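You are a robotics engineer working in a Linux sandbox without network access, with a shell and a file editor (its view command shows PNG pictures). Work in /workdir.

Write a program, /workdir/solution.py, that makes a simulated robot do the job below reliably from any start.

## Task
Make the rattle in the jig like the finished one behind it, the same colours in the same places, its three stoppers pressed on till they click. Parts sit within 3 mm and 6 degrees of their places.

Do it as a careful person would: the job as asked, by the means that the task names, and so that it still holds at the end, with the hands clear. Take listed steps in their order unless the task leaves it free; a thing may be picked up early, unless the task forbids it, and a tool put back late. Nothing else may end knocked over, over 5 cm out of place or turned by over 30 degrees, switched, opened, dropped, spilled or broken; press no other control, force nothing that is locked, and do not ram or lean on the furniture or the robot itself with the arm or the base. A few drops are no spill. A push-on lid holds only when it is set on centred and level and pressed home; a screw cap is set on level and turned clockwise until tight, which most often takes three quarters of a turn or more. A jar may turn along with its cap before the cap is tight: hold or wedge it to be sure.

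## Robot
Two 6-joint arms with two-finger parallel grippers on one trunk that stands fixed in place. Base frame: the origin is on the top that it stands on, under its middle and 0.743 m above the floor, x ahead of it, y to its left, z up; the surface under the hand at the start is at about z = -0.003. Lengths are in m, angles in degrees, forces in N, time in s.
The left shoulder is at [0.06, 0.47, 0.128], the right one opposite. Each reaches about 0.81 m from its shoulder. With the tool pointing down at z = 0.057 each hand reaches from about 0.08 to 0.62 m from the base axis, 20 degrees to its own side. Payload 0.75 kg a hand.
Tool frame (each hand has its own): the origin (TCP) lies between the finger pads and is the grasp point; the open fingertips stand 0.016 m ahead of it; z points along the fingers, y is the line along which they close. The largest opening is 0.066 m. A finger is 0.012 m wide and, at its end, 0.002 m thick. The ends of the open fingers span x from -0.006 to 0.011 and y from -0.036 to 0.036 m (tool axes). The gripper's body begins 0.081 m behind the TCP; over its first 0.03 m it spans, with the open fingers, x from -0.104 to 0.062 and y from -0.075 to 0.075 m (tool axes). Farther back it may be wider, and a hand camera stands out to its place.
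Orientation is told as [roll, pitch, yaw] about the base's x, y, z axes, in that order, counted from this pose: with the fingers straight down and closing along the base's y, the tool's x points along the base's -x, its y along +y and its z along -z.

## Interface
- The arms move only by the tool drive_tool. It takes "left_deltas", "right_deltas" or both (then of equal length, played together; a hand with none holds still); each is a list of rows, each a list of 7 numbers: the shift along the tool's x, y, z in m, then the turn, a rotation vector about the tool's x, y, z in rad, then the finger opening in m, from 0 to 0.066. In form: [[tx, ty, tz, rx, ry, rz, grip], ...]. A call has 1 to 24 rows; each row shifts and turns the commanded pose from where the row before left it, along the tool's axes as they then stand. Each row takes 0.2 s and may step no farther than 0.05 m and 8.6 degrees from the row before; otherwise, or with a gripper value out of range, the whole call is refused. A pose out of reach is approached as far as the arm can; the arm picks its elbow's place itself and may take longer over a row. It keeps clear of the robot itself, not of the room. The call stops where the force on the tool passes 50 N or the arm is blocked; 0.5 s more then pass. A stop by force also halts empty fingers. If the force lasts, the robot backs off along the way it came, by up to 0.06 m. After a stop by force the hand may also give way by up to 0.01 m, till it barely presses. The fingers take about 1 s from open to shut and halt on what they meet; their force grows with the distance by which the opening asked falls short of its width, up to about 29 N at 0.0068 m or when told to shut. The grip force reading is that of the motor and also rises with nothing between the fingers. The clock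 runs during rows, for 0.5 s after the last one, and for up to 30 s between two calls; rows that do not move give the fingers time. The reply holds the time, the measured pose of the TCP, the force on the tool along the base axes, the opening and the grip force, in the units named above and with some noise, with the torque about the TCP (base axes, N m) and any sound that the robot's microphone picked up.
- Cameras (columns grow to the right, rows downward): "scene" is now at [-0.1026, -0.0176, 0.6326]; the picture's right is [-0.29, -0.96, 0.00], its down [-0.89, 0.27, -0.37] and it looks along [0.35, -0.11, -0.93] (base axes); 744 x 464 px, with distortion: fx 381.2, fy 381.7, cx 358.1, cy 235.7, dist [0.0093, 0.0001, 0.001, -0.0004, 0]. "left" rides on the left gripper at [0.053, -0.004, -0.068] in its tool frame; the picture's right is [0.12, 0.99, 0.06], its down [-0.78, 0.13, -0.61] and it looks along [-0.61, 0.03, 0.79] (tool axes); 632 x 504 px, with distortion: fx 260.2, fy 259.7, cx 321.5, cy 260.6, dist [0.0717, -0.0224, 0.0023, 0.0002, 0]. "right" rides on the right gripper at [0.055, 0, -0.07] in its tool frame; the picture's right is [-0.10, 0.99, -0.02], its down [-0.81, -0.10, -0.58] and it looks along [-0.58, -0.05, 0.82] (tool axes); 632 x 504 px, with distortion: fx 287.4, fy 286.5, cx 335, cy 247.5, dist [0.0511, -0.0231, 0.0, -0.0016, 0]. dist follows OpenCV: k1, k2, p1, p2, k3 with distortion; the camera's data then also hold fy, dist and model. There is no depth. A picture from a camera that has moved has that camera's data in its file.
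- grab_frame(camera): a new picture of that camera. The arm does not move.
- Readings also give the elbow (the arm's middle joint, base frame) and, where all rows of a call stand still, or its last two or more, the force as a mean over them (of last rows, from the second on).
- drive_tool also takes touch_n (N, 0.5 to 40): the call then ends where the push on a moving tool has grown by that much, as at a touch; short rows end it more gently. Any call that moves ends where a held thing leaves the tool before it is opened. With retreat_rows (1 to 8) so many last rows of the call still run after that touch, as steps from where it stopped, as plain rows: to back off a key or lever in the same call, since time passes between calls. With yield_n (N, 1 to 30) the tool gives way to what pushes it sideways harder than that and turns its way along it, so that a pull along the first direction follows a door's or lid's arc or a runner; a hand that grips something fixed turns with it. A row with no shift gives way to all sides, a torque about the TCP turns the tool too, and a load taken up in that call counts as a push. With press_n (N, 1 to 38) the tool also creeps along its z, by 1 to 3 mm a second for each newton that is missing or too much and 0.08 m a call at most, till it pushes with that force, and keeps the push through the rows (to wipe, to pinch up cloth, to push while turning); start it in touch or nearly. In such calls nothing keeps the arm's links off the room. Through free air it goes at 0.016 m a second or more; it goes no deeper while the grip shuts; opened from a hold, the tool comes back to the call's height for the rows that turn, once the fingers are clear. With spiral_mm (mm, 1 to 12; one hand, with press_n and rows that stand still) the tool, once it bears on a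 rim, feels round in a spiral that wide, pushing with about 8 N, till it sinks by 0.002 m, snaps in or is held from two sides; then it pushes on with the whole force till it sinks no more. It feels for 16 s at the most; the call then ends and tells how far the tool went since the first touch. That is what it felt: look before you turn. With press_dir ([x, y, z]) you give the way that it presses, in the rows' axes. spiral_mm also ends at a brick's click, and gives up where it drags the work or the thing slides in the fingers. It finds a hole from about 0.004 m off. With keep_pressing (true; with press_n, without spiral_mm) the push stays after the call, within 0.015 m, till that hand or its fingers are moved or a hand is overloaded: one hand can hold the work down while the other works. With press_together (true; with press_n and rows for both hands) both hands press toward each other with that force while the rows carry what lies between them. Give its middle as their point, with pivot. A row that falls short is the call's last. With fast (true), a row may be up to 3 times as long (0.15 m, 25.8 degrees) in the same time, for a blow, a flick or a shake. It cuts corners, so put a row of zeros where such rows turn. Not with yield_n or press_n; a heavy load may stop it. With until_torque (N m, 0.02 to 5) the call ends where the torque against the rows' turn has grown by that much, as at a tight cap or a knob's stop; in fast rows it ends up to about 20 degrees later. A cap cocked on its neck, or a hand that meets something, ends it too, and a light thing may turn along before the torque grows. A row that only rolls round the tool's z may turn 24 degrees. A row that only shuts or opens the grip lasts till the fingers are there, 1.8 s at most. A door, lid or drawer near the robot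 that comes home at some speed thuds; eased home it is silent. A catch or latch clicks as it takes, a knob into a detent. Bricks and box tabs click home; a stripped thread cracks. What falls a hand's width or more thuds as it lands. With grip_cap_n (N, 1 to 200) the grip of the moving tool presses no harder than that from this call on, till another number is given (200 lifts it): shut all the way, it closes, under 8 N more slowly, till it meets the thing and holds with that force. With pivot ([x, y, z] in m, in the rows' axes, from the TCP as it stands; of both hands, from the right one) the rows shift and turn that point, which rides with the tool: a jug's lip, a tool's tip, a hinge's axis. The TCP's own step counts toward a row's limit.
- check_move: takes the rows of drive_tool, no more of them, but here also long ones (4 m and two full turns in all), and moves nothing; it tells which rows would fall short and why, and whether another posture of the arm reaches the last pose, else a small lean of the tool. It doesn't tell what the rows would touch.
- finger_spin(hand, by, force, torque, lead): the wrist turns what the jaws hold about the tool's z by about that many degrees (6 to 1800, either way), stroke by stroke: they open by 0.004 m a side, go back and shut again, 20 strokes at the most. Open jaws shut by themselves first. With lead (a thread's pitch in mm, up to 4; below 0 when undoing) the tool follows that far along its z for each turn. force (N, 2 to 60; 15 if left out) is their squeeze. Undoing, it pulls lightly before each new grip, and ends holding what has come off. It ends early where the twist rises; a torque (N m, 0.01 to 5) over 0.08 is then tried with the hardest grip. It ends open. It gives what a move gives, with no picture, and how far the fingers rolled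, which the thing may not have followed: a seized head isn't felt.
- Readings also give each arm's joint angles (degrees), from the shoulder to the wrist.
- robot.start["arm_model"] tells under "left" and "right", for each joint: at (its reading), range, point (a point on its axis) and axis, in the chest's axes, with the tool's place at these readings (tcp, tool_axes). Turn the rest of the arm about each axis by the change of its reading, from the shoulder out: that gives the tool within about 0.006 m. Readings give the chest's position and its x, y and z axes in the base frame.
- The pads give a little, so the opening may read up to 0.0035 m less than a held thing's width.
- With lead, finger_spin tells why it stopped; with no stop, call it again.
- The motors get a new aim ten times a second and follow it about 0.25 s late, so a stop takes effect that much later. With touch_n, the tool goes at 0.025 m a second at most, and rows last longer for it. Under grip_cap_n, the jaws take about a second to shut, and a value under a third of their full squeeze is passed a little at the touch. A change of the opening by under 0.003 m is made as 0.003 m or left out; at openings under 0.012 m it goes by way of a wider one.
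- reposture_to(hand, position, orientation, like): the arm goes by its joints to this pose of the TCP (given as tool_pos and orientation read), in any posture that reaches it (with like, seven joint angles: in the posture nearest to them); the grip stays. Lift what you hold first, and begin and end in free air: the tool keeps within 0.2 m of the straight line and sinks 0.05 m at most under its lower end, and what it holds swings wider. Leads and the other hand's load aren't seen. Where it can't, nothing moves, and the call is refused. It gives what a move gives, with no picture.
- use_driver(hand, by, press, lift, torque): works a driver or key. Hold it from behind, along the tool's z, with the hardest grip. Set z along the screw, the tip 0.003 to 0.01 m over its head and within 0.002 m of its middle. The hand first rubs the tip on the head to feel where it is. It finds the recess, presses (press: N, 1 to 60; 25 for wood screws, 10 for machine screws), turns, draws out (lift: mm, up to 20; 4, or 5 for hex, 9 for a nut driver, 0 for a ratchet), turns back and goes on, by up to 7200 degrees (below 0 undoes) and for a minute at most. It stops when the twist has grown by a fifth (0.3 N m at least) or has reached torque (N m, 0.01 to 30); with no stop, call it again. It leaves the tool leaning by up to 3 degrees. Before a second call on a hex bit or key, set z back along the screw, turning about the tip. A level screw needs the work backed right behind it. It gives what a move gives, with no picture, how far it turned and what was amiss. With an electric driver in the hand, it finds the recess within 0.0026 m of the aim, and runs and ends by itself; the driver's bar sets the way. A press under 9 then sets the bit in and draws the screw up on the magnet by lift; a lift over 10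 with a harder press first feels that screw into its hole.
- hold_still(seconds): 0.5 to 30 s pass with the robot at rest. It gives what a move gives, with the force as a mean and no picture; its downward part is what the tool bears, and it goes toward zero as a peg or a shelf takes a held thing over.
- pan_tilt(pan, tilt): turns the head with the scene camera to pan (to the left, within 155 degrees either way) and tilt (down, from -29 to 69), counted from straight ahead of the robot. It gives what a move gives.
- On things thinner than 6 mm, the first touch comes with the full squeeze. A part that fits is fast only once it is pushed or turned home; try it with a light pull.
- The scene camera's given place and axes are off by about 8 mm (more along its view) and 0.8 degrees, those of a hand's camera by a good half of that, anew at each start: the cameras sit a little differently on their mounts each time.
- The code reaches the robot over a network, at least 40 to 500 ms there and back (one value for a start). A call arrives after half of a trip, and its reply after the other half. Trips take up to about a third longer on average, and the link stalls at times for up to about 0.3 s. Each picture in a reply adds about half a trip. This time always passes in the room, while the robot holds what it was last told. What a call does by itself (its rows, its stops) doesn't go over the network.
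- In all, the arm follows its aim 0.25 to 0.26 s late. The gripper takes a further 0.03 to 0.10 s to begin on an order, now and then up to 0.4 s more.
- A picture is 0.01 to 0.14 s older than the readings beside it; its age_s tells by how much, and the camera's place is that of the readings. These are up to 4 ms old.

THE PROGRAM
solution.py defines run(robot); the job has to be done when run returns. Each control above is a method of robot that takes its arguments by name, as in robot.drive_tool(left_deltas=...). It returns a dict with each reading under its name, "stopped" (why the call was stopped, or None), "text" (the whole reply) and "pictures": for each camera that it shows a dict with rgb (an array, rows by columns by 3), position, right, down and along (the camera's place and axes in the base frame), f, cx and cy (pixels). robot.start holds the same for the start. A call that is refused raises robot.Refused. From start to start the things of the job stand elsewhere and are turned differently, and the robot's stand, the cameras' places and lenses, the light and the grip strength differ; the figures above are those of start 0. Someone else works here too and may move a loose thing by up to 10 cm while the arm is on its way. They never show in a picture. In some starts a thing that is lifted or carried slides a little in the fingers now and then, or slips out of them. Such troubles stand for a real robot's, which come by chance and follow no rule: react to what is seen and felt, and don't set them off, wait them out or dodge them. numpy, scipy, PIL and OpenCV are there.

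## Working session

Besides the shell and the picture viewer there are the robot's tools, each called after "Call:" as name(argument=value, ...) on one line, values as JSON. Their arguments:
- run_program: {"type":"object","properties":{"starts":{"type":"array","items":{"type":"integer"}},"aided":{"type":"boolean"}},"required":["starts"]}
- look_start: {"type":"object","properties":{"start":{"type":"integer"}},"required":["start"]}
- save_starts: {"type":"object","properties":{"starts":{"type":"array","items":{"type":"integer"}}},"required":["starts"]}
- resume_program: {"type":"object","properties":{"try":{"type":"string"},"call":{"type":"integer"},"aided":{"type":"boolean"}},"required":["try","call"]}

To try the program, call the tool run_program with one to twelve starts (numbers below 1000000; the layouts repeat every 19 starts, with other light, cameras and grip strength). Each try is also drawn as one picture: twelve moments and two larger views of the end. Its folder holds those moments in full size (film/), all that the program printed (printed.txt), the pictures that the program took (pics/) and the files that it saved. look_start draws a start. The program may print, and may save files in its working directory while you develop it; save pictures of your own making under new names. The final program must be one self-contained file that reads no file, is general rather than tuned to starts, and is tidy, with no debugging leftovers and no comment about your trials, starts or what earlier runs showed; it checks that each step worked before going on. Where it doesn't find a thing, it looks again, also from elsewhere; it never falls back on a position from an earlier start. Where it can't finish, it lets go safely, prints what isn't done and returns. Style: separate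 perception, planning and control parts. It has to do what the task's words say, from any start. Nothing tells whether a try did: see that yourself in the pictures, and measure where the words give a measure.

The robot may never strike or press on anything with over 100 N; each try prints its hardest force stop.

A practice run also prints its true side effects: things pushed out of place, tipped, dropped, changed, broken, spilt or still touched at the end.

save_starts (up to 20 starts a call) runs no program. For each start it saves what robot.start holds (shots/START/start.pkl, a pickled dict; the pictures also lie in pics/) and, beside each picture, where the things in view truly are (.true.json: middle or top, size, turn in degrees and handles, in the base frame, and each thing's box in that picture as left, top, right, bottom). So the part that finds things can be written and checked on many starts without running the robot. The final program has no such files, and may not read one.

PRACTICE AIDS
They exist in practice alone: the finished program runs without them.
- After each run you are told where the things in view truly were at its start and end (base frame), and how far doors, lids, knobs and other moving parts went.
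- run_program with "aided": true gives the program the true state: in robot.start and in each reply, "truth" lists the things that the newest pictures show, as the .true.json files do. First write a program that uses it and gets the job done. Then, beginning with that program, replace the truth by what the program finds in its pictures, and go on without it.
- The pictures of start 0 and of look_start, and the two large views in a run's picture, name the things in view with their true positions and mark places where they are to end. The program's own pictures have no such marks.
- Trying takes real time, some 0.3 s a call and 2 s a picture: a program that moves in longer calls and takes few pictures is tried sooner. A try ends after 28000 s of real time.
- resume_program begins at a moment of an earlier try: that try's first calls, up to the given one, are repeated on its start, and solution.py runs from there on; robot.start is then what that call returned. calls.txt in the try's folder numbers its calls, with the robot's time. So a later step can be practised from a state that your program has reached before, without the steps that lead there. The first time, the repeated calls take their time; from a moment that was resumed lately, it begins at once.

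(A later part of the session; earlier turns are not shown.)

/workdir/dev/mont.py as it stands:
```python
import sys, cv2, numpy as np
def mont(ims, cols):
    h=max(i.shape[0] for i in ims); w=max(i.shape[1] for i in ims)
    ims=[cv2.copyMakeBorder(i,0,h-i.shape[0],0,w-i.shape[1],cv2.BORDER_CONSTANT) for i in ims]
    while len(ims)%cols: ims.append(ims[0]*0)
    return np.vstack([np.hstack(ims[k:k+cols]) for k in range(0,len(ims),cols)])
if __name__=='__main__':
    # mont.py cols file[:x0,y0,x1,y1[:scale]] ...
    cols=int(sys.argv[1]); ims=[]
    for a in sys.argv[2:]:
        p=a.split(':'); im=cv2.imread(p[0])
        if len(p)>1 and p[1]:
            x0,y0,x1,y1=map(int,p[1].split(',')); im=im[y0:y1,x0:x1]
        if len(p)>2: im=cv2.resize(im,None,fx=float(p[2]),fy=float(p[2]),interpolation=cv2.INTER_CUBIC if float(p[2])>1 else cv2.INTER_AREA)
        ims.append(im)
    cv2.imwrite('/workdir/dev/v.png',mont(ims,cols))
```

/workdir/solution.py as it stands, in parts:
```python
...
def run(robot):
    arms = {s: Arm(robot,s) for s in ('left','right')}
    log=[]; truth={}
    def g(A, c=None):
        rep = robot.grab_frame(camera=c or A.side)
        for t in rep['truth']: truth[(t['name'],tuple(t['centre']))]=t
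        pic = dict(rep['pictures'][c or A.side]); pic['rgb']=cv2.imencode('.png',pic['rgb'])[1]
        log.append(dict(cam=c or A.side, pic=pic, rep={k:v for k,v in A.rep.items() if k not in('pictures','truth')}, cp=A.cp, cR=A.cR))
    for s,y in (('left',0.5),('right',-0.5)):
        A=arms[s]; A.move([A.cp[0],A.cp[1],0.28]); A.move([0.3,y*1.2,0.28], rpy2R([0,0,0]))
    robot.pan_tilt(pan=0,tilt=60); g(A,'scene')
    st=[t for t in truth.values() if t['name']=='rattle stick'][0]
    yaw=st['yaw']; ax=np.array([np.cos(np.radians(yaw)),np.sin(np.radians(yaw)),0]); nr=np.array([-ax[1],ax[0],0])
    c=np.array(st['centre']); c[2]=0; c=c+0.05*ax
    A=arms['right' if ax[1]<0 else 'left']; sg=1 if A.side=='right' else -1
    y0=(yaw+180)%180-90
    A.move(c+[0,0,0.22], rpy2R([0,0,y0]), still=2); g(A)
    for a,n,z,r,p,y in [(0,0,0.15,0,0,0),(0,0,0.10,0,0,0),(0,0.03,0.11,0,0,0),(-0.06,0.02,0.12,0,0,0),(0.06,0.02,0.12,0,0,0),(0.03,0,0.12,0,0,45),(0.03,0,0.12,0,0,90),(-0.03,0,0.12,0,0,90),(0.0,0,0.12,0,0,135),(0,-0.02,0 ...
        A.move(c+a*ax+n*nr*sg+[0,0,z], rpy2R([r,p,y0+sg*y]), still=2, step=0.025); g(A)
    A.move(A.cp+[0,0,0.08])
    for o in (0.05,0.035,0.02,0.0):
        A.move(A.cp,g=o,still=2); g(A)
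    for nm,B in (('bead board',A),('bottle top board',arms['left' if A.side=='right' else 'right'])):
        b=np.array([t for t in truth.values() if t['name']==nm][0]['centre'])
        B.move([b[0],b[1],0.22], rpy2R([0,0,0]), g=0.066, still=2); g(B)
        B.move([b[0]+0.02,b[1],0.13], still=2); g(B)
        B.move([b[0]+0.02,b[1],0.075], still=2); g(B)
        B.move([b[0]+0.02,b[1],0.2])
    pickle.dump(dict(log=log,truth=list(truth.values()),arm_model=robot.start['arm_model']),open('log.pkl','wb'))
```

View /workdir/dev/v.png

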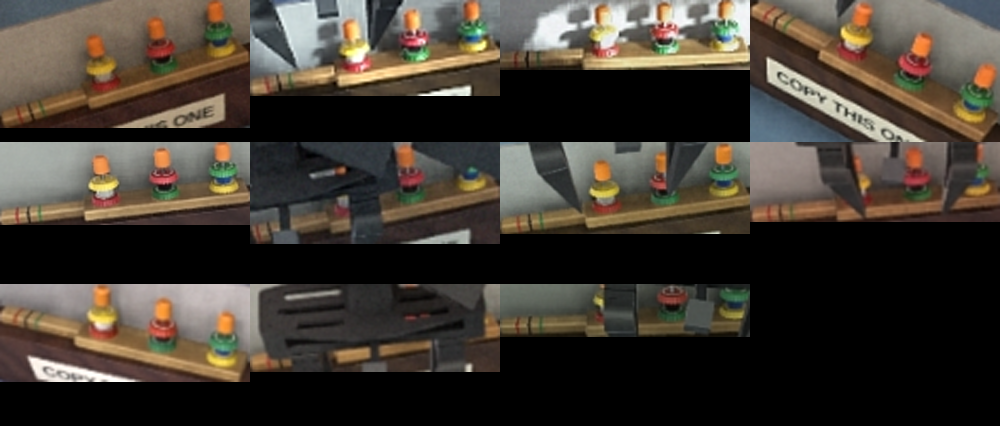

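Call:
run_program(starts=[19,3,4,14], aided=true)

```text
start 19: the program crashed; ended at 9 s after 6 calls; force stops 0; side effects: none; picture: runs/006_start19/film.png
truly, at the start (base frame, m): red bottle top middle [0.127, 0.276, 0.021], turned 94.0 degrees; white bead middle [0.169, -0.35, 0.005], turned 107.0 degrees; yellow bottle top middle [0.142, 0.214, 0.021], turned -76.0 degrees; green bottle top middle [0.063, 0.257, 0.021], turned -68.0 degrees; black bead middle [0.358, -0.095, 0.005], turned -108.0 degrees; red bottle top middle [0.08, 0.198, 0.021], turned 112.0 degrees; yellow bottle top middle [0.095, 0.137, 0.021], turned 109.0 degrees; blue bead middle [0.318, -0.485, 0.005], turned -47.0 degrees; green bottle top middle [0.158, 0.154, 0.021], turned 89.0 degrees; stopper middle [0.295, -0.258, 0.017], turned -97.0 degrees; stopper middle [0.259, -0.337, 0.017], turned -16.0 degrees; stopper middle [0.269, -0.42, 0.017], turned 8.0 degrees; finished rattle middle [0.462, -0.057, 0.105], turned -86.0 degrees; rattle stick middle [0.232, -0.073, 0.034], turned -86.0 degrees; bottle top board middle [0.112, 0.205, 0.01], turned -75.0 degrees; bead board middle [0.267, -0.344, 0.006], turned -79.0 degrees
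truly, at the end (base frame, m): red bottle top middle [0.127, 0.276, 0.021], turned 94.0 degrees; white bead middle [0.169, -0.35, 0.005], turned 107.0 degrees; yellow bottle top middle [0.142, 0.214, 0.021], turned -76.0 degrees; green bottle top middle [0.063, 0.257, 0.021], turned -68.0 degrees; black bead middle [0.358, -0.095, 0.005], turned -108.0 degrees; red bottle top middle [0.08, 0.198, 0.021], turned 112.0 degrees; yellow bottle top middle [0.095, 0.137, 0.021], turned 109.0 degrees; blue bead middle [0.318, -0.485, 0.005], turned -47.0 degrees; green bottle top middle [0.158, 0.154, 0.021], turned 89.0 degrees; stopper middle [0.295, -0.258, 0.017], turned -97.0 degrees; stopper middle [0.259, -0.337, 0.017], turned -16.0 degrees; stopper middle [0.269, -0.42, 0.017], turned 8.0 degrees; bead board middle [0.267, -0.344, 0.006], turned -79.0 degrees
Traceback (most recent call last):
  File "solution.py", line 41, in run
    st=[t for t in truth.values() if t['name']=='rattle stick'][0]
       ~~~~~~~~~~~~~~~~~~~~~~~~~~~~~~~~~~~~~~~~~~~~~~~~~~~~~~~~^^^
IndexError: list index out of range

start 3: the program crashed; ended at 11 s after 6 calls; force stops 0; side effects: none; picture: runs/006_start3/film.png
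truly, at the start (base frame, m): red bottle top middle [0.245, 0.157, 0.022], turned 65.0 degrees; white bead middle [0.251, -0.415, 0.005], turned -178.0 degrees; yellow bottle top middle [0.305, 0.221, 0.022], turned -107.0 degrees; green bottle top middle [0.243, 0.218, 0.022], turned 91.0 degrees; black bead middle [0.402, -0.295, 0.005], turned 116.0 degrees; red bottle top middle [0.241, 0.277, 0.022], turned 84.0 degrees; yellow bottle top middle [0.301, 0.282, 0.022], turned 117.0 degrees; blue bead middle [0.413, -0.473, 0.005], turned -2.0 degrees; green bottle top middle [0.309, 0.162, 0.022], turned -88.0 degrees; stopper middle [0.334, -0.244, 0.005], turned 46.0 degrees; stopper middle [0.345, -0.358, 0.017], turned -154.0 degrees; stopper middle [0.364, -0.455, 0.017], turned -165.0 degrees; finished rattle middle [0.503, -0.055, 0.106], turned -84.0 degrees; rattle stick middle [0.273, -0.077, 0.033], turned -84.0 degrees; bottle top board middle [0.275, 0.219, 0.01], turned -87.0 degrees; bead board middle [0.322, -0.376, 0.006], turned -83.0 degrees
truly, at the end (base frame, m): red bottle top middle [0.245, 0.157, 0.022], turned 65.0 degrees; white bead middle [0.251, -0.415, 0.005], turned -178.0 degrees; yellow bottle top middle [0.305, 0.221, 0.022], turned -107.0 degrees; green bottle top middle [0.243, 0.218, 0.022], turned 91.0 degrees; black bead middle [0.402, -0.295, 0.005], turned 116.0 degrees; red bottle top middle [0.241, 0.277, 0.022], turned 84.0 degrees; yellow bottle top middle [0.301, 0.282, 0.022], turned 117.0 degrees; blue bead middle [0.413, -0.473, 0.005], turned -2.0 degrees; green bottle top middle [0.309, 0.162, 0.022], turned -88.0 degrees; stopper middle [0.334, -0.244, 0.005], turned 46.0 degrees; stopper middle [0.345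, -0.358, 0.017], turned -154.0 degrees; stopper middle [0.364, -0.455, 0.017], turned -165.0 degrees; bead board middle [0.322, -0.376, 0.006], turned -83.0 degrees
Traceback (most recent call last):
  File "solution.py", line 41, in run
    st=[t for t in truth.values() if t['name']=='rattle stick'][0]
       ~~~~~~~~~~~~~~~~~~~~~~~~~~~~~~~~~~~~~~~~~~~~~~~~~~~~~~~~^^^
IndexError: list index out of range

start 4: the program crashed; ended at 8 s after 6 calls; force stops 0; side effects: none; picture: runs/006_start4/film.png
truly, at the start (base frame, m): red bottle top middle [0.357, 0.355, 0.014], turned 73.0 degrees; white bead middle [0.187, -0.366, -0.002], turned 88.0 degrees; yellow bottle top middle [0.419, 0.297, 0.014], turned 93.0 degrees; green bottle top middle [0.359, 0.295, 0.014], turned -81.0 degrees; black bead middle [0.165, -0.209, -0.002], turned 60.0 degrees; red bottle top middle [0.419, 0.358, 0.014], turned 87.0 degrees; yellow bottle top middle [0.36, 0.236, 0.014], turned 88.0 degrees; blue bead middle [0.37, -0.265, -0.002], turned -117.0 degrees; green bottle top middle [0.421, 0.24, 0.014], turned -87.0 degrees; stopper middle [0.303, -0.202, 0.009], turned 116.0 degrees; stopper middle [0.304, -0.306, 0.009], turned -29.0 degrees; stopper middle [0.302, -0.425, -0.002], turned 3.0 degrees; bead board middle [0.278, -0.284, -0.001], turned -87.0 degrees; bottle top board middle [0.389, 0.297, 0.003], turned -89.0 degrees; rattle stick middle [0.253, -0.004, 0.025], turned -89.0 degrees; finished rattle middle [0.483, -0.001, 0.099], turned -89.0 degrees
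truly, at the end (base frame, m): red bottle top middle [0.357, 0.355, 0.014], turned 73.0 degrees; white bead middle [0.187, -0.366, -0.002], turned 88.0 degrees; yellow bottle top middle [0.419, 0.297, 0.014], turned 93.0 degrees; green bottle top middle [0.359, 0.295, 0.014], turned -81.0 degrees; black bead middle [0.165, -0.209, -0.002], turned 60.0 degrees; red bottle top middle [0.419, 0.358, 0.014], turned 87.0 degrees; yellow bottle top middle [0.36, 0.236, 0.014], turned 88.0 degrees; blue bead middle [0.37, -0.265, -0.002], turned -117.0 degrees; green bottle top middle [0.421, 0.24, 0.014], turned -87.0 degrees; stopper middle [0.303, -0.202, 0.009], turned 116.0 degrees; stopper middle [0.304, -0.306, 0.009], turned -29.0 degrees; stopper middle [0.302, -0.425, -0.002], turned 3.0 degrees; bottle top board middle [0.389, 0.297, 0.003], turned -89.0 degrees; bead board middle [0.278, -0.284, -0.001], turned -87.0 degrees
Traceback (most recent call last):
  File "solution.py", line 41, in run
    st=[t for t in truth.values() if t['name']=='rattle stick'][0]
       ~~~~~~~~~~~~~~~~~~~~~~~~~~~~~~~~~~~~~~~~~~~~~~~~~~~~~~~~^^^
IndexError: list index out of range

start 14: the program crashed; ended at 10 s after 6 calls; force stops 0; side effects: none; picture: runs/006_start14/film.png
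truly, at the start (base frame, m): red bottle top middle [0.344, 0.183, 0.023], turned 79.0 degrees; white bead middle [0.297, -0.365, 0.018], turned -53.0 degrees; yellow bottle top middle [0.345, 0.31, 0.023], turned 98.0 degrees; green bottle top middle [0.276, 0.185, 0.023], turned 76.0 degrees; black bead middle [0.354, -0.471, 0.006], turned 63.0 degrees; red bottle top middle [0.278, 0.249, 0.023], turned -86.0 degrees; yellow bottle top middle [0.278, 0.313, 0.023], turned -101.0 degrees; blue bead middle [0.402, -0.347, 0.006], turned 8.0 degrees; green bottle top middle [0.342, 0.248, 0.023], turned -68.0 degrees; stopper middle [0.259, -0.255, 0.006], turned -21.0 degrees; stopper middle [0.265, -0.336, 0.018], turned 34.0 degrees; stopper middle [0.293, -0.434, 0.018], turned -53.0 degrees; finished rattle middle [0.516, -0.059, 0.107], turned -86.0 degrees; bottle top board middle [0.31, 0.248, 0.011], turned -91.0 degrees; rattle stick middle [0.286, -0.074, 0.036], turned -86.0 degrees; bead board middle [0.247, -0.366, 0.007], turned -76.0 degrees
truly, at the end (base frame, m): red bottle top middle [0.344, 0.183, 0.023], turned 79.0 degrees; white bead middle [0.297, -0.365, 0.018], turned -53.0 degrees; yellow bottle top middle [0.345, 0.31, 0.023], turned 98.0 degrees; green bottle top middle [0.276, 0.185, 0.023], turned 76.0 degrees; black bead middle [0.354, -0.471, 0.006], turned 63.0 degrees; red bottle top middle [0.278, 0.249, 0.023], turned -86.0 degrees; yellow bottle top middle [0.278, 0.313, 0.023], turned -101.0 degrees; blue bead middle [0.402, -0.347, 0.006], turned 8.0 degrees; green bottle top middle [0.342, 0.248, 0.023], turned -68.0 degrees; stopper middle [0.259, -0.255, 0.006], turned -21.0 degrees; stopper middle [0.265, -0.336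, 0.018], turned 34.0 degrees; stopper middle [0.293, -0.434, 0.018], turned -53.0 degrees; bead board middle [0.247, -0.366, 0.007], turned -76.0 degrees; bottle top board middle [0.31, 0.248, 0.011], turned -91.0 degrees
Traceback (most recent call last):
  File "solution.py", line 41, in run
    st=[t for t in truth.values() if t['name']=='rattle stick'][0]
       ~~~~~~~~~~~~~~~~~~~~~~~~~~~~~~~~~~~~~~~~~~~~~~~~~~~~~~~~^^^
IndexError: list index out of range
```

```bash
cd /workdir; ls runs; ls -la runs/*start19; df -h /workdir | tail -1
```

```text
002_start1
003_start0
004_start1
006_start14
006_start19
006_start3
006_start4
total 1052
drwxr-xr-x 4 agent agent    4096 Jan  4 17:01 .
drwxr-xr-x 9 agent agent    4096 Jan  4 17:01 ..
-rw-r--r-- 1 agent agent     112 Jan  1  1970 calls.txt
drwxr-xr-x 2 agent agent    4096 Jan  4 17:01 film
-rw-r--r-- 1 agent agent 1048565 Jan  1  1970 film.png
drwxr-xr-x 2 agent agent    4096 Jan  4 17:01 pics
-rw-r--r-- 1 agent agent     460 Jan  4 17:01 printed.txt
-rw-r--r-- 1 agent agent    3892 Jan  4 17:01 solution.py
/dev/vda        252G  1.6G   80G   2% /
```

```bash
cd /workdir; ls runs/006_start3/pics; cat runs/006_start3/pics/0*[1-9]*_scene.json; python3 dev/mont.py 2 $(ls runs/006_start3/pics/*scene.png | tail -1) $(ls runs/006_start19/pics/*scene.png | tail -1)
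```

```text
000_left.json
000_left.png
000_right.json
000_right.png
000_scene.json
000_scene.png
007_scene.json
007_scene.png
{"position": [-0.0881, 0.0, 0.6424], "right": [-0.0001, -1.0, 0.0], "down": [-0.8662, 0.0001, -0.4998], "along": [0.4998, -0.0001, -0.8662], "f": 366.1, "cx": 365.0, "cy": 226.3, "fy": 366.0, "dist": [0.0115, 0.0108, 0.0011, -0.0005, 0], "model": "radial", "age_s": 0.056}
```

View /workdir/dev/v.png

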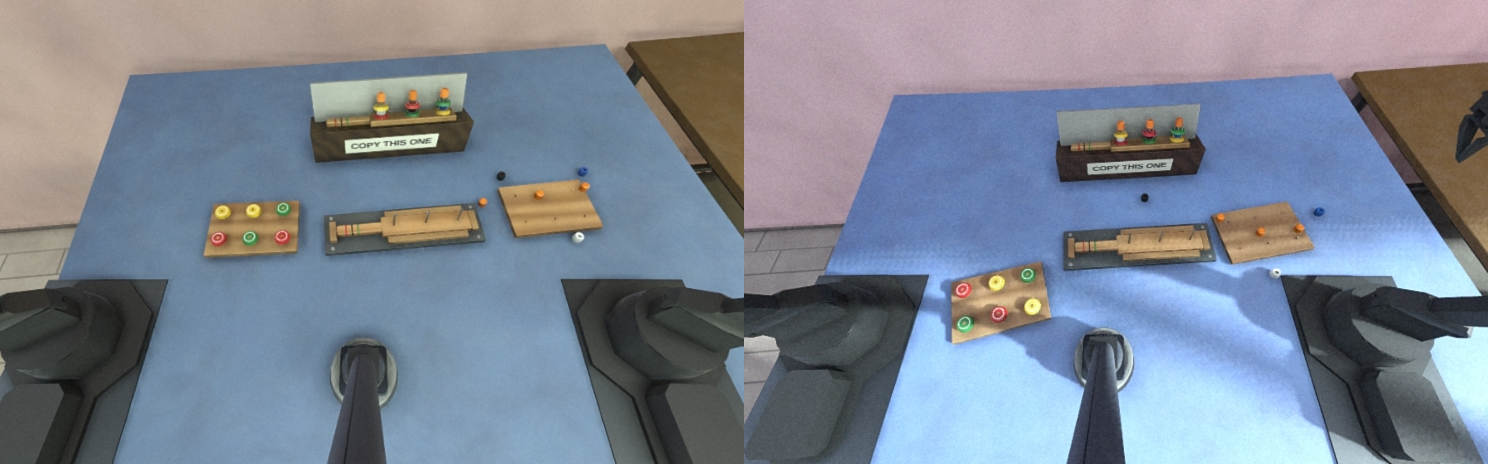

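```bash
cd /workdir; sed -i "s/    log=\[\]; truth={}/    log=[]; truth={(t['name'],tuple(t['centre'])):t for t in robot.start['truth']}/" solution.py
```

```text
(no output)
```

Call:
run_program(starts=[19,3,4,14], aided=true)

```text
start 19: the program ran to its end; ended at 79 s after 71 calls; force stops 0; side effects: none; picture: runs/007_start19/film.png
truly, at the start (base frame, m): red bottle top middle [0.127, 0.276, 0.021], turned 94.0 degrees; white bead middle [0.169, -0.35, 0.005], turned 107.0 degrees; yellow bottle top middle [0.142, 0.214, 0.021], turned -76.0 degrees; green bottle top middle [0.063, 0.257, 0.021], turned -68.0 degrees; black bead middle [0.358, -0.095, 0.005], turned -108.0 degrees; red bottle top middle [0.08, 0.198, 0.021], turned 112.0 degrees; yellow bottle top middle [0.095, 0.137, 0.021], turned 109.0 degrees; blue bead middle [0.318, -0.485, 0.005], turned -47.0 degrees; green bottle top middle [0.158, 0.154, 0.021], turned 89.0 degrees; stopper middle [0.295, -0.258, 0.017], turned -97.0 degrees; stopper middle [0.259, -0.337, 0.017], turned -16.0 degrees; stopper middle [0.269, -0.42, 0.017], turned 8.0 degrees; finished rattle middle [0.462, -0.057, 0.105], turned -86.0 degrees; rattle stick middle [0.232, -0.073, 0.034], turned -86.0 degrees; bottle top board middle [0.112, 0.205, 0.01], turned -75.0 degrees; bead board middle [0.267, -0.344, 0.006], turned -79.0 degrees
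truly, at the end (base frame, m): red bottle top middle [0.127, 0.276, 0.021], turned 94.0 degrees; white bead middle [0.169, -0.35, 0.005], turned 107.0 degrees; yellow bottle top middle [0.142, 0.214, 0.021], turned -76.0 degrees; green bottle top middle [0.063, 0.257, 0.021], turned -68.0 degrees; black bead middle [0.358, -0.095, 0.005], turned -108.0 degrees; red bottle top middle [0.08, 0.198, 0.021], turned 112.0 degrees; yellow bottle top middle [0.095, 0.137, 0.021], turned 109.0 degrees; blue bead middle [0.318, -0.485, 0.005], turned -47.0 degrees; green bottle top middle [0.158, 0.154, 0.021], turned 89.0 degrees; stopper middle [0.295, -0.258, 0.017], turned -97.0 degrees; stopper middle [0.244, -0.311, 0.017], turned -15.0 degrees; stopper middle [0.269, -0.42, 0.017], turned 8.0 degrees; bead board middle [0.267, -0.344, 0.006], turned -79.0 degrees; bottle top board middle [0.112, 0.205, 0.01], turned -75.0 degrees; rattle stick middle [0.231, -0.073, 0.034], turned -86.0 degrees; finished rattle middle [0.462, -0.057, 0.105], turned -86.0 degrees

start 3: the program ran to its end; ended at 97 s after 71 calls; force stops 0; side effects: none; picture: runs/007_start3/film.png
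truly, at the start (base frame, m): red bottle top middle [0.245, 0.157, 0.022], turned 65.0 degrees; white bead middle [0.251, -0.415, 0.005], turned -178.0 degrees; yellow bottle top middle [0.305, 0.221, 0.022], turned -107.0 degrees; green bottle top middle [0.243, 0.218, 0.022], turned 91.0 degrees; black bead middle [0.402, -0.295, 0.005], turned 116.0 degrees; red bottle top middle [0.241, 0.277, 0.022], turned 84.0 degrees; yellow bottle top middle [0.301, 0.282, 0.022], turned 117.0 degrees; blue bead middle [0.413, -0.473, 0.005], turned -2.0 degrees; green bottle top middle [0.309, 0.162, 0.022], turned -88.0 degrees; stopper middle [0.334, -0.244, 0.005], turned 46.0 degrees; stopper middle [0.345, -0.358, 0.017], turned -154.0 degrees; stopper middle [0.364, -0.455, 0.017], turned -165.0 degrees; finished rattle middle [0.503, -0.055, 0.106], turned -84.0 degrees; rattle stick middle [0.273, -0.077, 0.033], turned -84.0 degrees; bottle top board middle [0.275, 0.219, 0.01], turned -87.0 degrees; bead board middle [0.322, -0.376, 0.006], turned -83.0 degrees
truly, at the end (base frame, m): red bottle top middle [0.245, 0.157, 0.022], turned 65.0 degrees; white bead middle [0.251, -0.415, 0.005], turned -178.0 degrees; yellow bottle top middle [0.305, 0.221, 0.022], turned -107.0 degrees; green bottle top middle [0.243, 0.218, 0.022], turned 91.0 degrees; black bead middle [0.402, -0.295, 0.005], turned 116.0 degrees; red bottle top middle [0.241, 0.277, 0.022], turned 84.0 degrees; yellow bottle top middle [0.301, 0.282, 0.022], turned 117.0 degrees; blue bead middle [0.413, -0.473, 0.005], turned -2.0 degrees; green bottle top middle [0.309, 0.162, 0.022], turned -88.0 degrees; stopper middle [0.334, -0.244, 0.005], turned 46.0 degrees; stopper middle [0.345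, -0.358, 0.017], turned -154.0 degrees; stopper middle [0.364, -0.455, 0.017], turned -165.0 degrees; bead board middle [0.322, -0.376, 0.006], turned -83.0 degrees; bottle top board middle [0.275, 0.219, 0.01], turned -87.0 degrees; rattle stick middle [0.273, -0.077, 0.033], turned -84.0 degrees; finished rattle middle [0.503, -0.055, 0.106], turned -84.0 degrees

start 4: the program ran to its end; ended at 95 s after 71 calls; force stops 0; side effects: none; picture: runs/007_start4/film.png
truly, at the start (base frame, m): red bottle top middle [0.357, 0.355, 0.014], turned 73.0 degrees; white bead middle [0.187, -0.366, -0.002], turned 88.0 degrees; yellow bottle top middle [0.419, 0.297, 0.014], turned 93.0 degrees; green bottle top middle [0.359, 0.295, 0.014], turned -81.0 degrees; black bead middle [0.165, -0.209, -0.002], turned 60.0 degrees; red bottle top middle [0.419, 0.358, 0.014], turned 87.0 degrees; yellow bottle top middle [0.36, 0.236, 0.014], turned 88.0 degrees; blue bead middle [0.37, -0.265, -0.002], turned -117.0 degrees; green bottle top middle [0.421, 0.24, 0.014], turned -87.0 degrees; stopper middle [0.303, -0.202, 0.009], turned 116.0 degrees; stopper middle [0.304, -0.306, 0.009], turned -29.0 degrees; stopper middle [0.302, -0.425, -0.002], turned 3.0 degrees; bead board middle [0.278, -0.284, -0.001], turned -87.0 degrees; bottle top board middle [0.389, 0.297, 0.003], turned -89.0 degrees; rattle stick middle [0.253, -0.004, 0.025], turned -89.0 degrees; finished rattle middle [0.483, -0.001, 0.099], turned -89.0 degrees
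truly, at the end (base frame, m): red bottle top middle [0.357, 0.355, 0.014], turned 73.0 degrees; white bead middle [0.187, -0.366, -0.002], turned 88.0 degrees; yellow bottle top middle [0.419, 0.297, 0.014], turned 93.0 degrees; green bottle top middle [0.359, 0.295, 0.014], turned -81.0 degrees; black bead middle [0.165, -0.209, -0.002], turned 60.0 degrees; red bottle top middle [0.419, 0.358, 0.014], turned 87.0 degrees; yellow bottle top middle [0.36, 0.236, 0.014], turned 88.0 degrees; blue bead middle [0.37, -0.265, -0.002], turned -117.0 degrees; green bottle top middle [0.421, 0.24, 0.014], turned -87.0 degrees; stopper middle [0.303, -0.202, 0.009], turned 116.0 degrees; stopper middle [0.304, -0.306, 0.009], turned -29.0 degrees; stopper middle [0.302, -0.425, -0.002], turned 3.0 degrees; bottle top board middle [0.389, 0.297, 0.003], turned -89.0 degrees; bead board middle [0.278, -0.284, -0.001], turned -87.0 degrees; rattle stick middle [0.253, -0.004, 0.025], turned -89.0 degrees; finished rattle middle [0.483, -0.001, 0.099], turned -89.0 degrees

start 14: the program ran to its end; ended at 93 s after 71 calls; force stops 0; side effects: none; picture: runs/007_start14/film.png
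truly, at the start (base frame, m): red bottle top middle [0.344, 0.183, 0.023], turned 79.0 degrees; white bead middle [0.297, -0.365, 0.018], turned -53.0 degrees; yellow bottle top middle [0.345, 0.31, 0.023], turned 98.0 degrees; green bottle top middle [0.276, 0.185, 0.023], turned 76.0 degrees; black bead middle [0.354, -0.471, 0.006], turned 63.0 degrees; red bottle top middle [0.278, 0.249, 0.023], turned -86.0 degrees; yellow bottle top middle [0.278, 0.313, 0.023], turned -101.0 degrees; blue bead middle [0.402, -0.347, 0.006], turned 8.0 degrees; green bottle top middle [0.342, 0.248, 0.023], turned -68.0 degrees; stopper middle [0.259, -0.255, 0.006], turned -21.0 degrees; stopper middle [0.265, -0.336, 0.018], turned 34.0 degrees; stopper middle [0.293, -0.434, 0.018], turned -53.0 degrees; finished rattle middle [0.516, -0.059, 0.107], turned -86.0 degrees; bottle top board middle [0.31, 0.248, 0.011], turned -91.0 degrees; rattle stick middle [0.286, -0.074, 0.036], turned -86.0 degrees; bead board middle [0.247, -0.366, 0.007], turned -76.0 degrees
truly, at the end (base frame, m): red bottle top middle [0.344, 0.183, 0.023], turned 79.0 degrees; white bead middle [0.297, -0.365, 0.018], turned -53.0 degrees; yellow bottle top middle [0.345, 0.31, 0.023], turned 98.0 degrees; green bottle top middle [0.276, 0.185, 0.023], turned 76.0 degrees; black bead middle [0.354, -0.471, 0.006], turned 63.0 degrees; red bottle top middle [0.278, 0.249, 0.023], turned -86.0 degrees; yellow bottle top middle [0.278, 0.313, 0.023], turned -101.0 degrees; blue bead middle [0.402, -0.347, 0.006], turned 8.0 degrees; green bottle top middle [0.342, 0.248, 0.023], turned -68.0 degrees; stopper middle [0.259, -0.255, 0.006], turned -21.0 degrees; stopper middle [0.267, -0.334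, 0.018], turned 32.0 degrees; stopper middle [0.293, -0.434, 0.018], turned -53.0 degrees; bead board middle [0.247, -0.366, 0.007], turned -76.0 degrees; bottle top board middle [0.31, 0.248, 0.011], turned -91.0 degrees; rattle stick middle [0.286, -0.074, 0.036], turned -86.0 degrees; finished rattle middle [0.516, -0.059, 0.107], turned -86.0 degrees
```

```bash
cd /workdir; ls -la runs/007_start19
```

```text
total 15244
drwxr-xr-x  4 agent agent     4096 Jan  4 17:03 .
drwxr-xr-x 13 agent agent     4096 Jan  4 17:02 ..
-rw-r--r--  1 agent agent     1474 Jan  1  1970 calls.txt
drwxr-xr-x  2 agent agent     4096 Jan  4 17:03 film
-rw-r--r--  1 agent agent  1461382 Jan  1  1970 film.png
-rw-r--r--  1 agent agent 14122763 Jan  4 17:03 log.pkl
drwxr-xr-x  2 agent agent     4096 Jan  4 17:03 pics
-rw-r--r--  1 agent agent        0 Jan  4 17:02 printed.txt
-rw-r--r--  1 agent agent     3954 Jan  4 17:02 solution.py
```

```bash
cd /workdir; cat > dev/ld.py <<'EOF'
import pickle, cv2, numpy as np
def load(run):
    d=pickle.load(open(f'/workdir/runs/{run}/log.pkl','rb'))
    for e in d['log']:
        e['pic']['rgb']=cv2.imdecode(e['pic']['rgb'],1)
    return d
EOF
python3 -c "
import sys; sys.path.insert(0,'dev')
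from ld import *; from mont import mont
d=load('007_start3')
ims=[cv2.putText(cv2.resize(e['pic']['rgb'][...,::-1],None,fx=0.45,fy=0.45,interpolation=cv2.INTER_AREA)[:170].copy(),str(i),(5,160),0,0.7,(0,255,255),2) for i,e in enumerate(d['log']) if 0<i<21]
cv2.imwrite('dev/v.png',mont(ims,5))
"
```

```text
(no output)
```

View /workdir/dev/v.png

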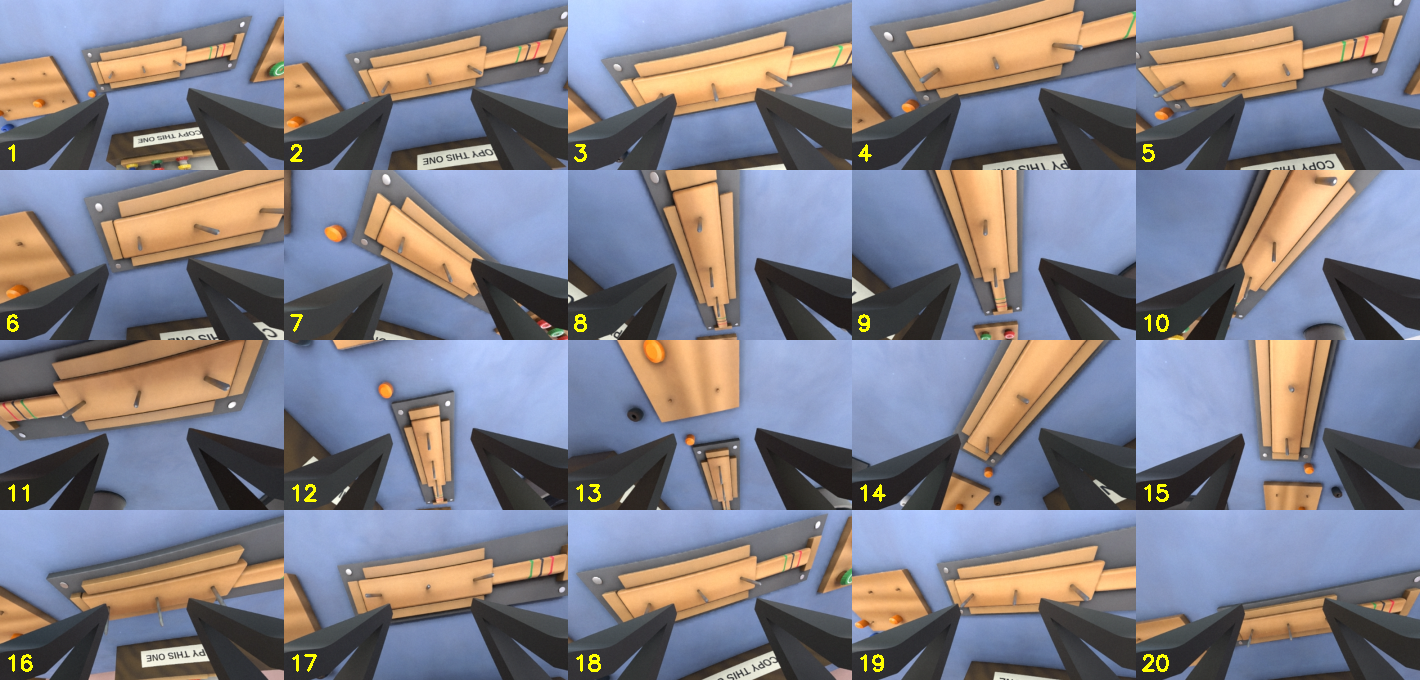

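```bash
cd /workdir; python3 -c "
import sys; sys.path.insert(0,'dev')
from ld import *; from mont import mont
d=load('007_start3')
ims=[cv2.resize(d['log'][i]['pic']['rgb'][y:y+230,:,::-1],None,fx=2,fy=2,interpolation=cv2.INTER_CUBIC) for i,y in ((5,10),(16,50))]
cv2.imwrite('dev/v.png',mont(ims,1))
"
```

```text
(no output)
```

View /workdir/dev/v.png

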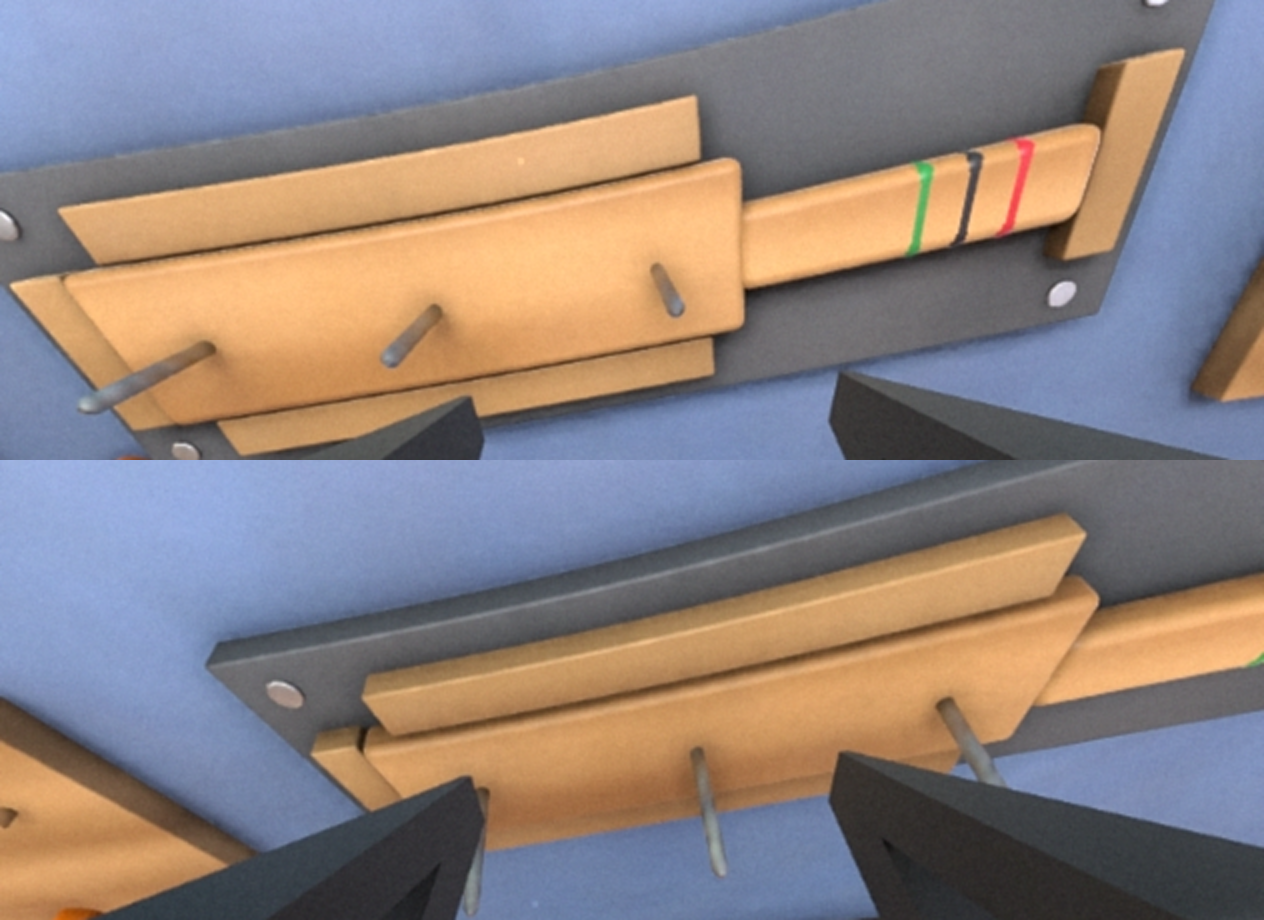

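```bash
cd /workdir; cat > dev/ba0.py <<'EOF'
import sys; sys.path.insert(0,'/workdir/dev')
from ld import *
from scipy.optimize import least_squares
from scipy.spatial.transform import Rotation as Rot
d=load('007_start3')
G=dict(px0=-.155,px1=.155,pw=.045,sx0=-.146,sx1=.146,sy=.036,rx0=-.015,rx1=.125,ry1=.035,rz=.02,ex1=.146,ew=.022,ez=.02,hx0=-.148,hx1=-.136,hw=.025,a=-.02,tz=.024,x1=0.,x2=.055,x3=.11,hz=0.02)
V={5:[('px0,pw,.01',1097,315),('sx0,sy,.011',1062,294),('sx1,sy,.011',185,451),('sx1,-sy,.011',3,224),('rx1,-ry1,rz',58,208),('rx0,-ry1,rz',696,96),('rx0,ry1,rz',714,375),('rx1,ry1,rz',241,455),('ex1,-ew,ez',10,286),('ex1,ew,ez',133,430),('hx0,-hw,hz',1184,49),('hx1,-hw,hz',1125,60),('hx0,hw,hz',1113,250),('hx1,hw,hz',1063,260),('hx1,-hw,.01',1100,68),('a,-.022,tz',741,157),('a,.022,tz',745,329),('.135,-.022,tz',62,277),('.135,.022,tz',172,427),('x1,0,tz',657,269),('x2,0,tz',435,312),('x3,0,tz',208,348),('x1,0,.064',677,311),('x2,0,.064',388,361),('x3,0,.064',85,407)],
16:[('px1,-pw,.01',207,664),('px1,-pw,0',219,642),('sx1,-sy,.011',285,695),('rx1,-ry1,rz',362,698),('rx1,-ry1,.01',368,676),('rx0,-ry1,rz',1086,534),('rx0,-ry1,.01',1067,514),('ex1,-ew,ez',311,755),('ex1,-ew,.01',318,733),('a,-.022,tz',1100,597),('x1,0,tz',946,704),('x2,0,tz',697,751),('x3,0,tz',483,792),('x2,0,.064',720,875),('x3,0,.064',471,914)]}
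off={5:(0,10),16:(460,50)}
s=0.974; Rj=Rot.from_euler('z',-84,degrees=True).as_matrix(); tj=np.array([.273,-.077,-.0025])
def res(x):
    g=dict(zip(G,x[12:])); out=[]
    for k,v in enumerate(V):
        p=d['log'][v]['pic']; R=np.array([p['right'],p['down'],p['along']]).T
        R=Rot.from_rotvec(x[6*k:6*k+3]).as_matrix()@R; t=p['position']+x[6*k+3:6*k+6]
        X=np.array([eval(e,{},g) for e,_,_ in V[v]])*s@Rj.T+tj
        uv=cv2.projectPoints((X-t)@R,np.zeros(3),np.zeros(3),np.array([[p['f'],0,p['cx']],[0,p['fy'],p['cy']],[0,0,1]]),p['dist'])[0][:,0]
        out.append((uv-np.array([[u/2,(w-off[v][0])/2+off[v][1]] for _,u,w in V[v]])).ravel())
    return np.concatenate(out)
r=least_squares(res,np.r_[np.zeros(12),list(G.values())])
print(np.std(r.fun),np.degrees(r.x[:3]).round(2),r.x[3:6].round(4),np.degrees(r.x[6:9]).round(2),r.x[9:12].round(4))
print({k:round(v*1000,1) for k,v in zip(G,r.x[12:].tolist())})
EOF
python3 dev/ba0.py; python3 -c "
import json,numpy as np
for s in range(19):
    T={}
    for k in (s,s+19):
      for c in ['scene','left','right']:
        for t in json.load(open(f'/workdir/shots/{k}/pics/000_{c}.true.json'))['things']: T[t['name']]=t
    if 'rattle stick' not in T: continue
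    a=T['rattle stick']; y=np.radians(a['yaw']); R=np.array([[np.cos(y),np.sin(y)],[-np.sin(y),np.cos(y)]]); z0=T['bead board']['foot_top_z'][0]
    print(s,round(a['size'][0]/.27,3),(R@(np.array(T['finished rattle']['centre'])-a['centre'])[:2]).round(3),round(T['finished rattle']['centre'][2]-z0,3),round(a['foot_top_z'][0]-z0,3),round(a['foot_top_z'][1]-z0,3), end=' | ')
"
```

```text
0.6520556428534657 [ 3.12  3.5  -4.8 ] [-0.0023  0.0028  0.0094] [ 3.63  3.76 -5.32] [-0.0061 -0.001   0.0046]
{'px0': -163.8, 'px1': 160.0, 'pw': 45.9, 'sx0': -149.4, 'sx1': 148.2, 'sy': 35.3, 'rx0': -37.2, 'rx1': 125.7, 'ry1': 36.5, 'rz': 18.6, 'ex1': 150.2, 'ew': 21.9, 'ez': 18.9, 'hx0': -154.0, 'hx1': -140.9, 'hw': 22.4, 'a': -46.5, 'tz': 21.8, 'x1': -22.2, 'x2': 44.6, 'x3': 110.7, 'hz': 17.6}
0 1.007 [0.    0.231] 0.108 0.01 0.064 | 1 0.967 [-0.002  0.23 ] 0.109 0.01 0.062 | 2 0.956 [-0.001  0.23 ] 0.108 0.009 0.061 | 3 0.974 [0.002 0.231] 0.108 0.009 0.062 | 4 0.948 [0.001 0.23 ] 0.109 0.01 0.061 | 5 0.993 [0.001 0.231] 0.109 0.01 0.063 | 6 0.985 [-0.    0.23] 0.108 0.01 0.063 | 7 1.07 [-0.001  0.23 ] 0.109 0.011 0.069 | 8 0.97 [-0.007  0.231] 0.109 0.01 0.062 | 9 0.926 [-0.012  0.229] 0.109 0.009 0.059 | 10 0.959 [0.001 0.23 ] 0.109 0.01 0.061 | 11 1.015 [0.001 0.231] 0.109 0.01 0.065 | 12 0.926 [0.001 0.231] 0.108 0.009 0.059 | 13 1.03 [-0.001  0.231] 0.109 0.011 0.066 | 14 1.022 [0.001 0.23 ] 0.109 0.01 0.065 | 15 0.93 [0.001 0.23 ] 0.109 0.009 0.06 | 16 1.059 [0.   0.23] 0.109 0.011 0.068 | 17 1.074 [0.001 0.23 ] 0.108 0.01 0.068 | 18 0.948 [-0.001  0.231] 0.108 0.009 0.06 | 
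```

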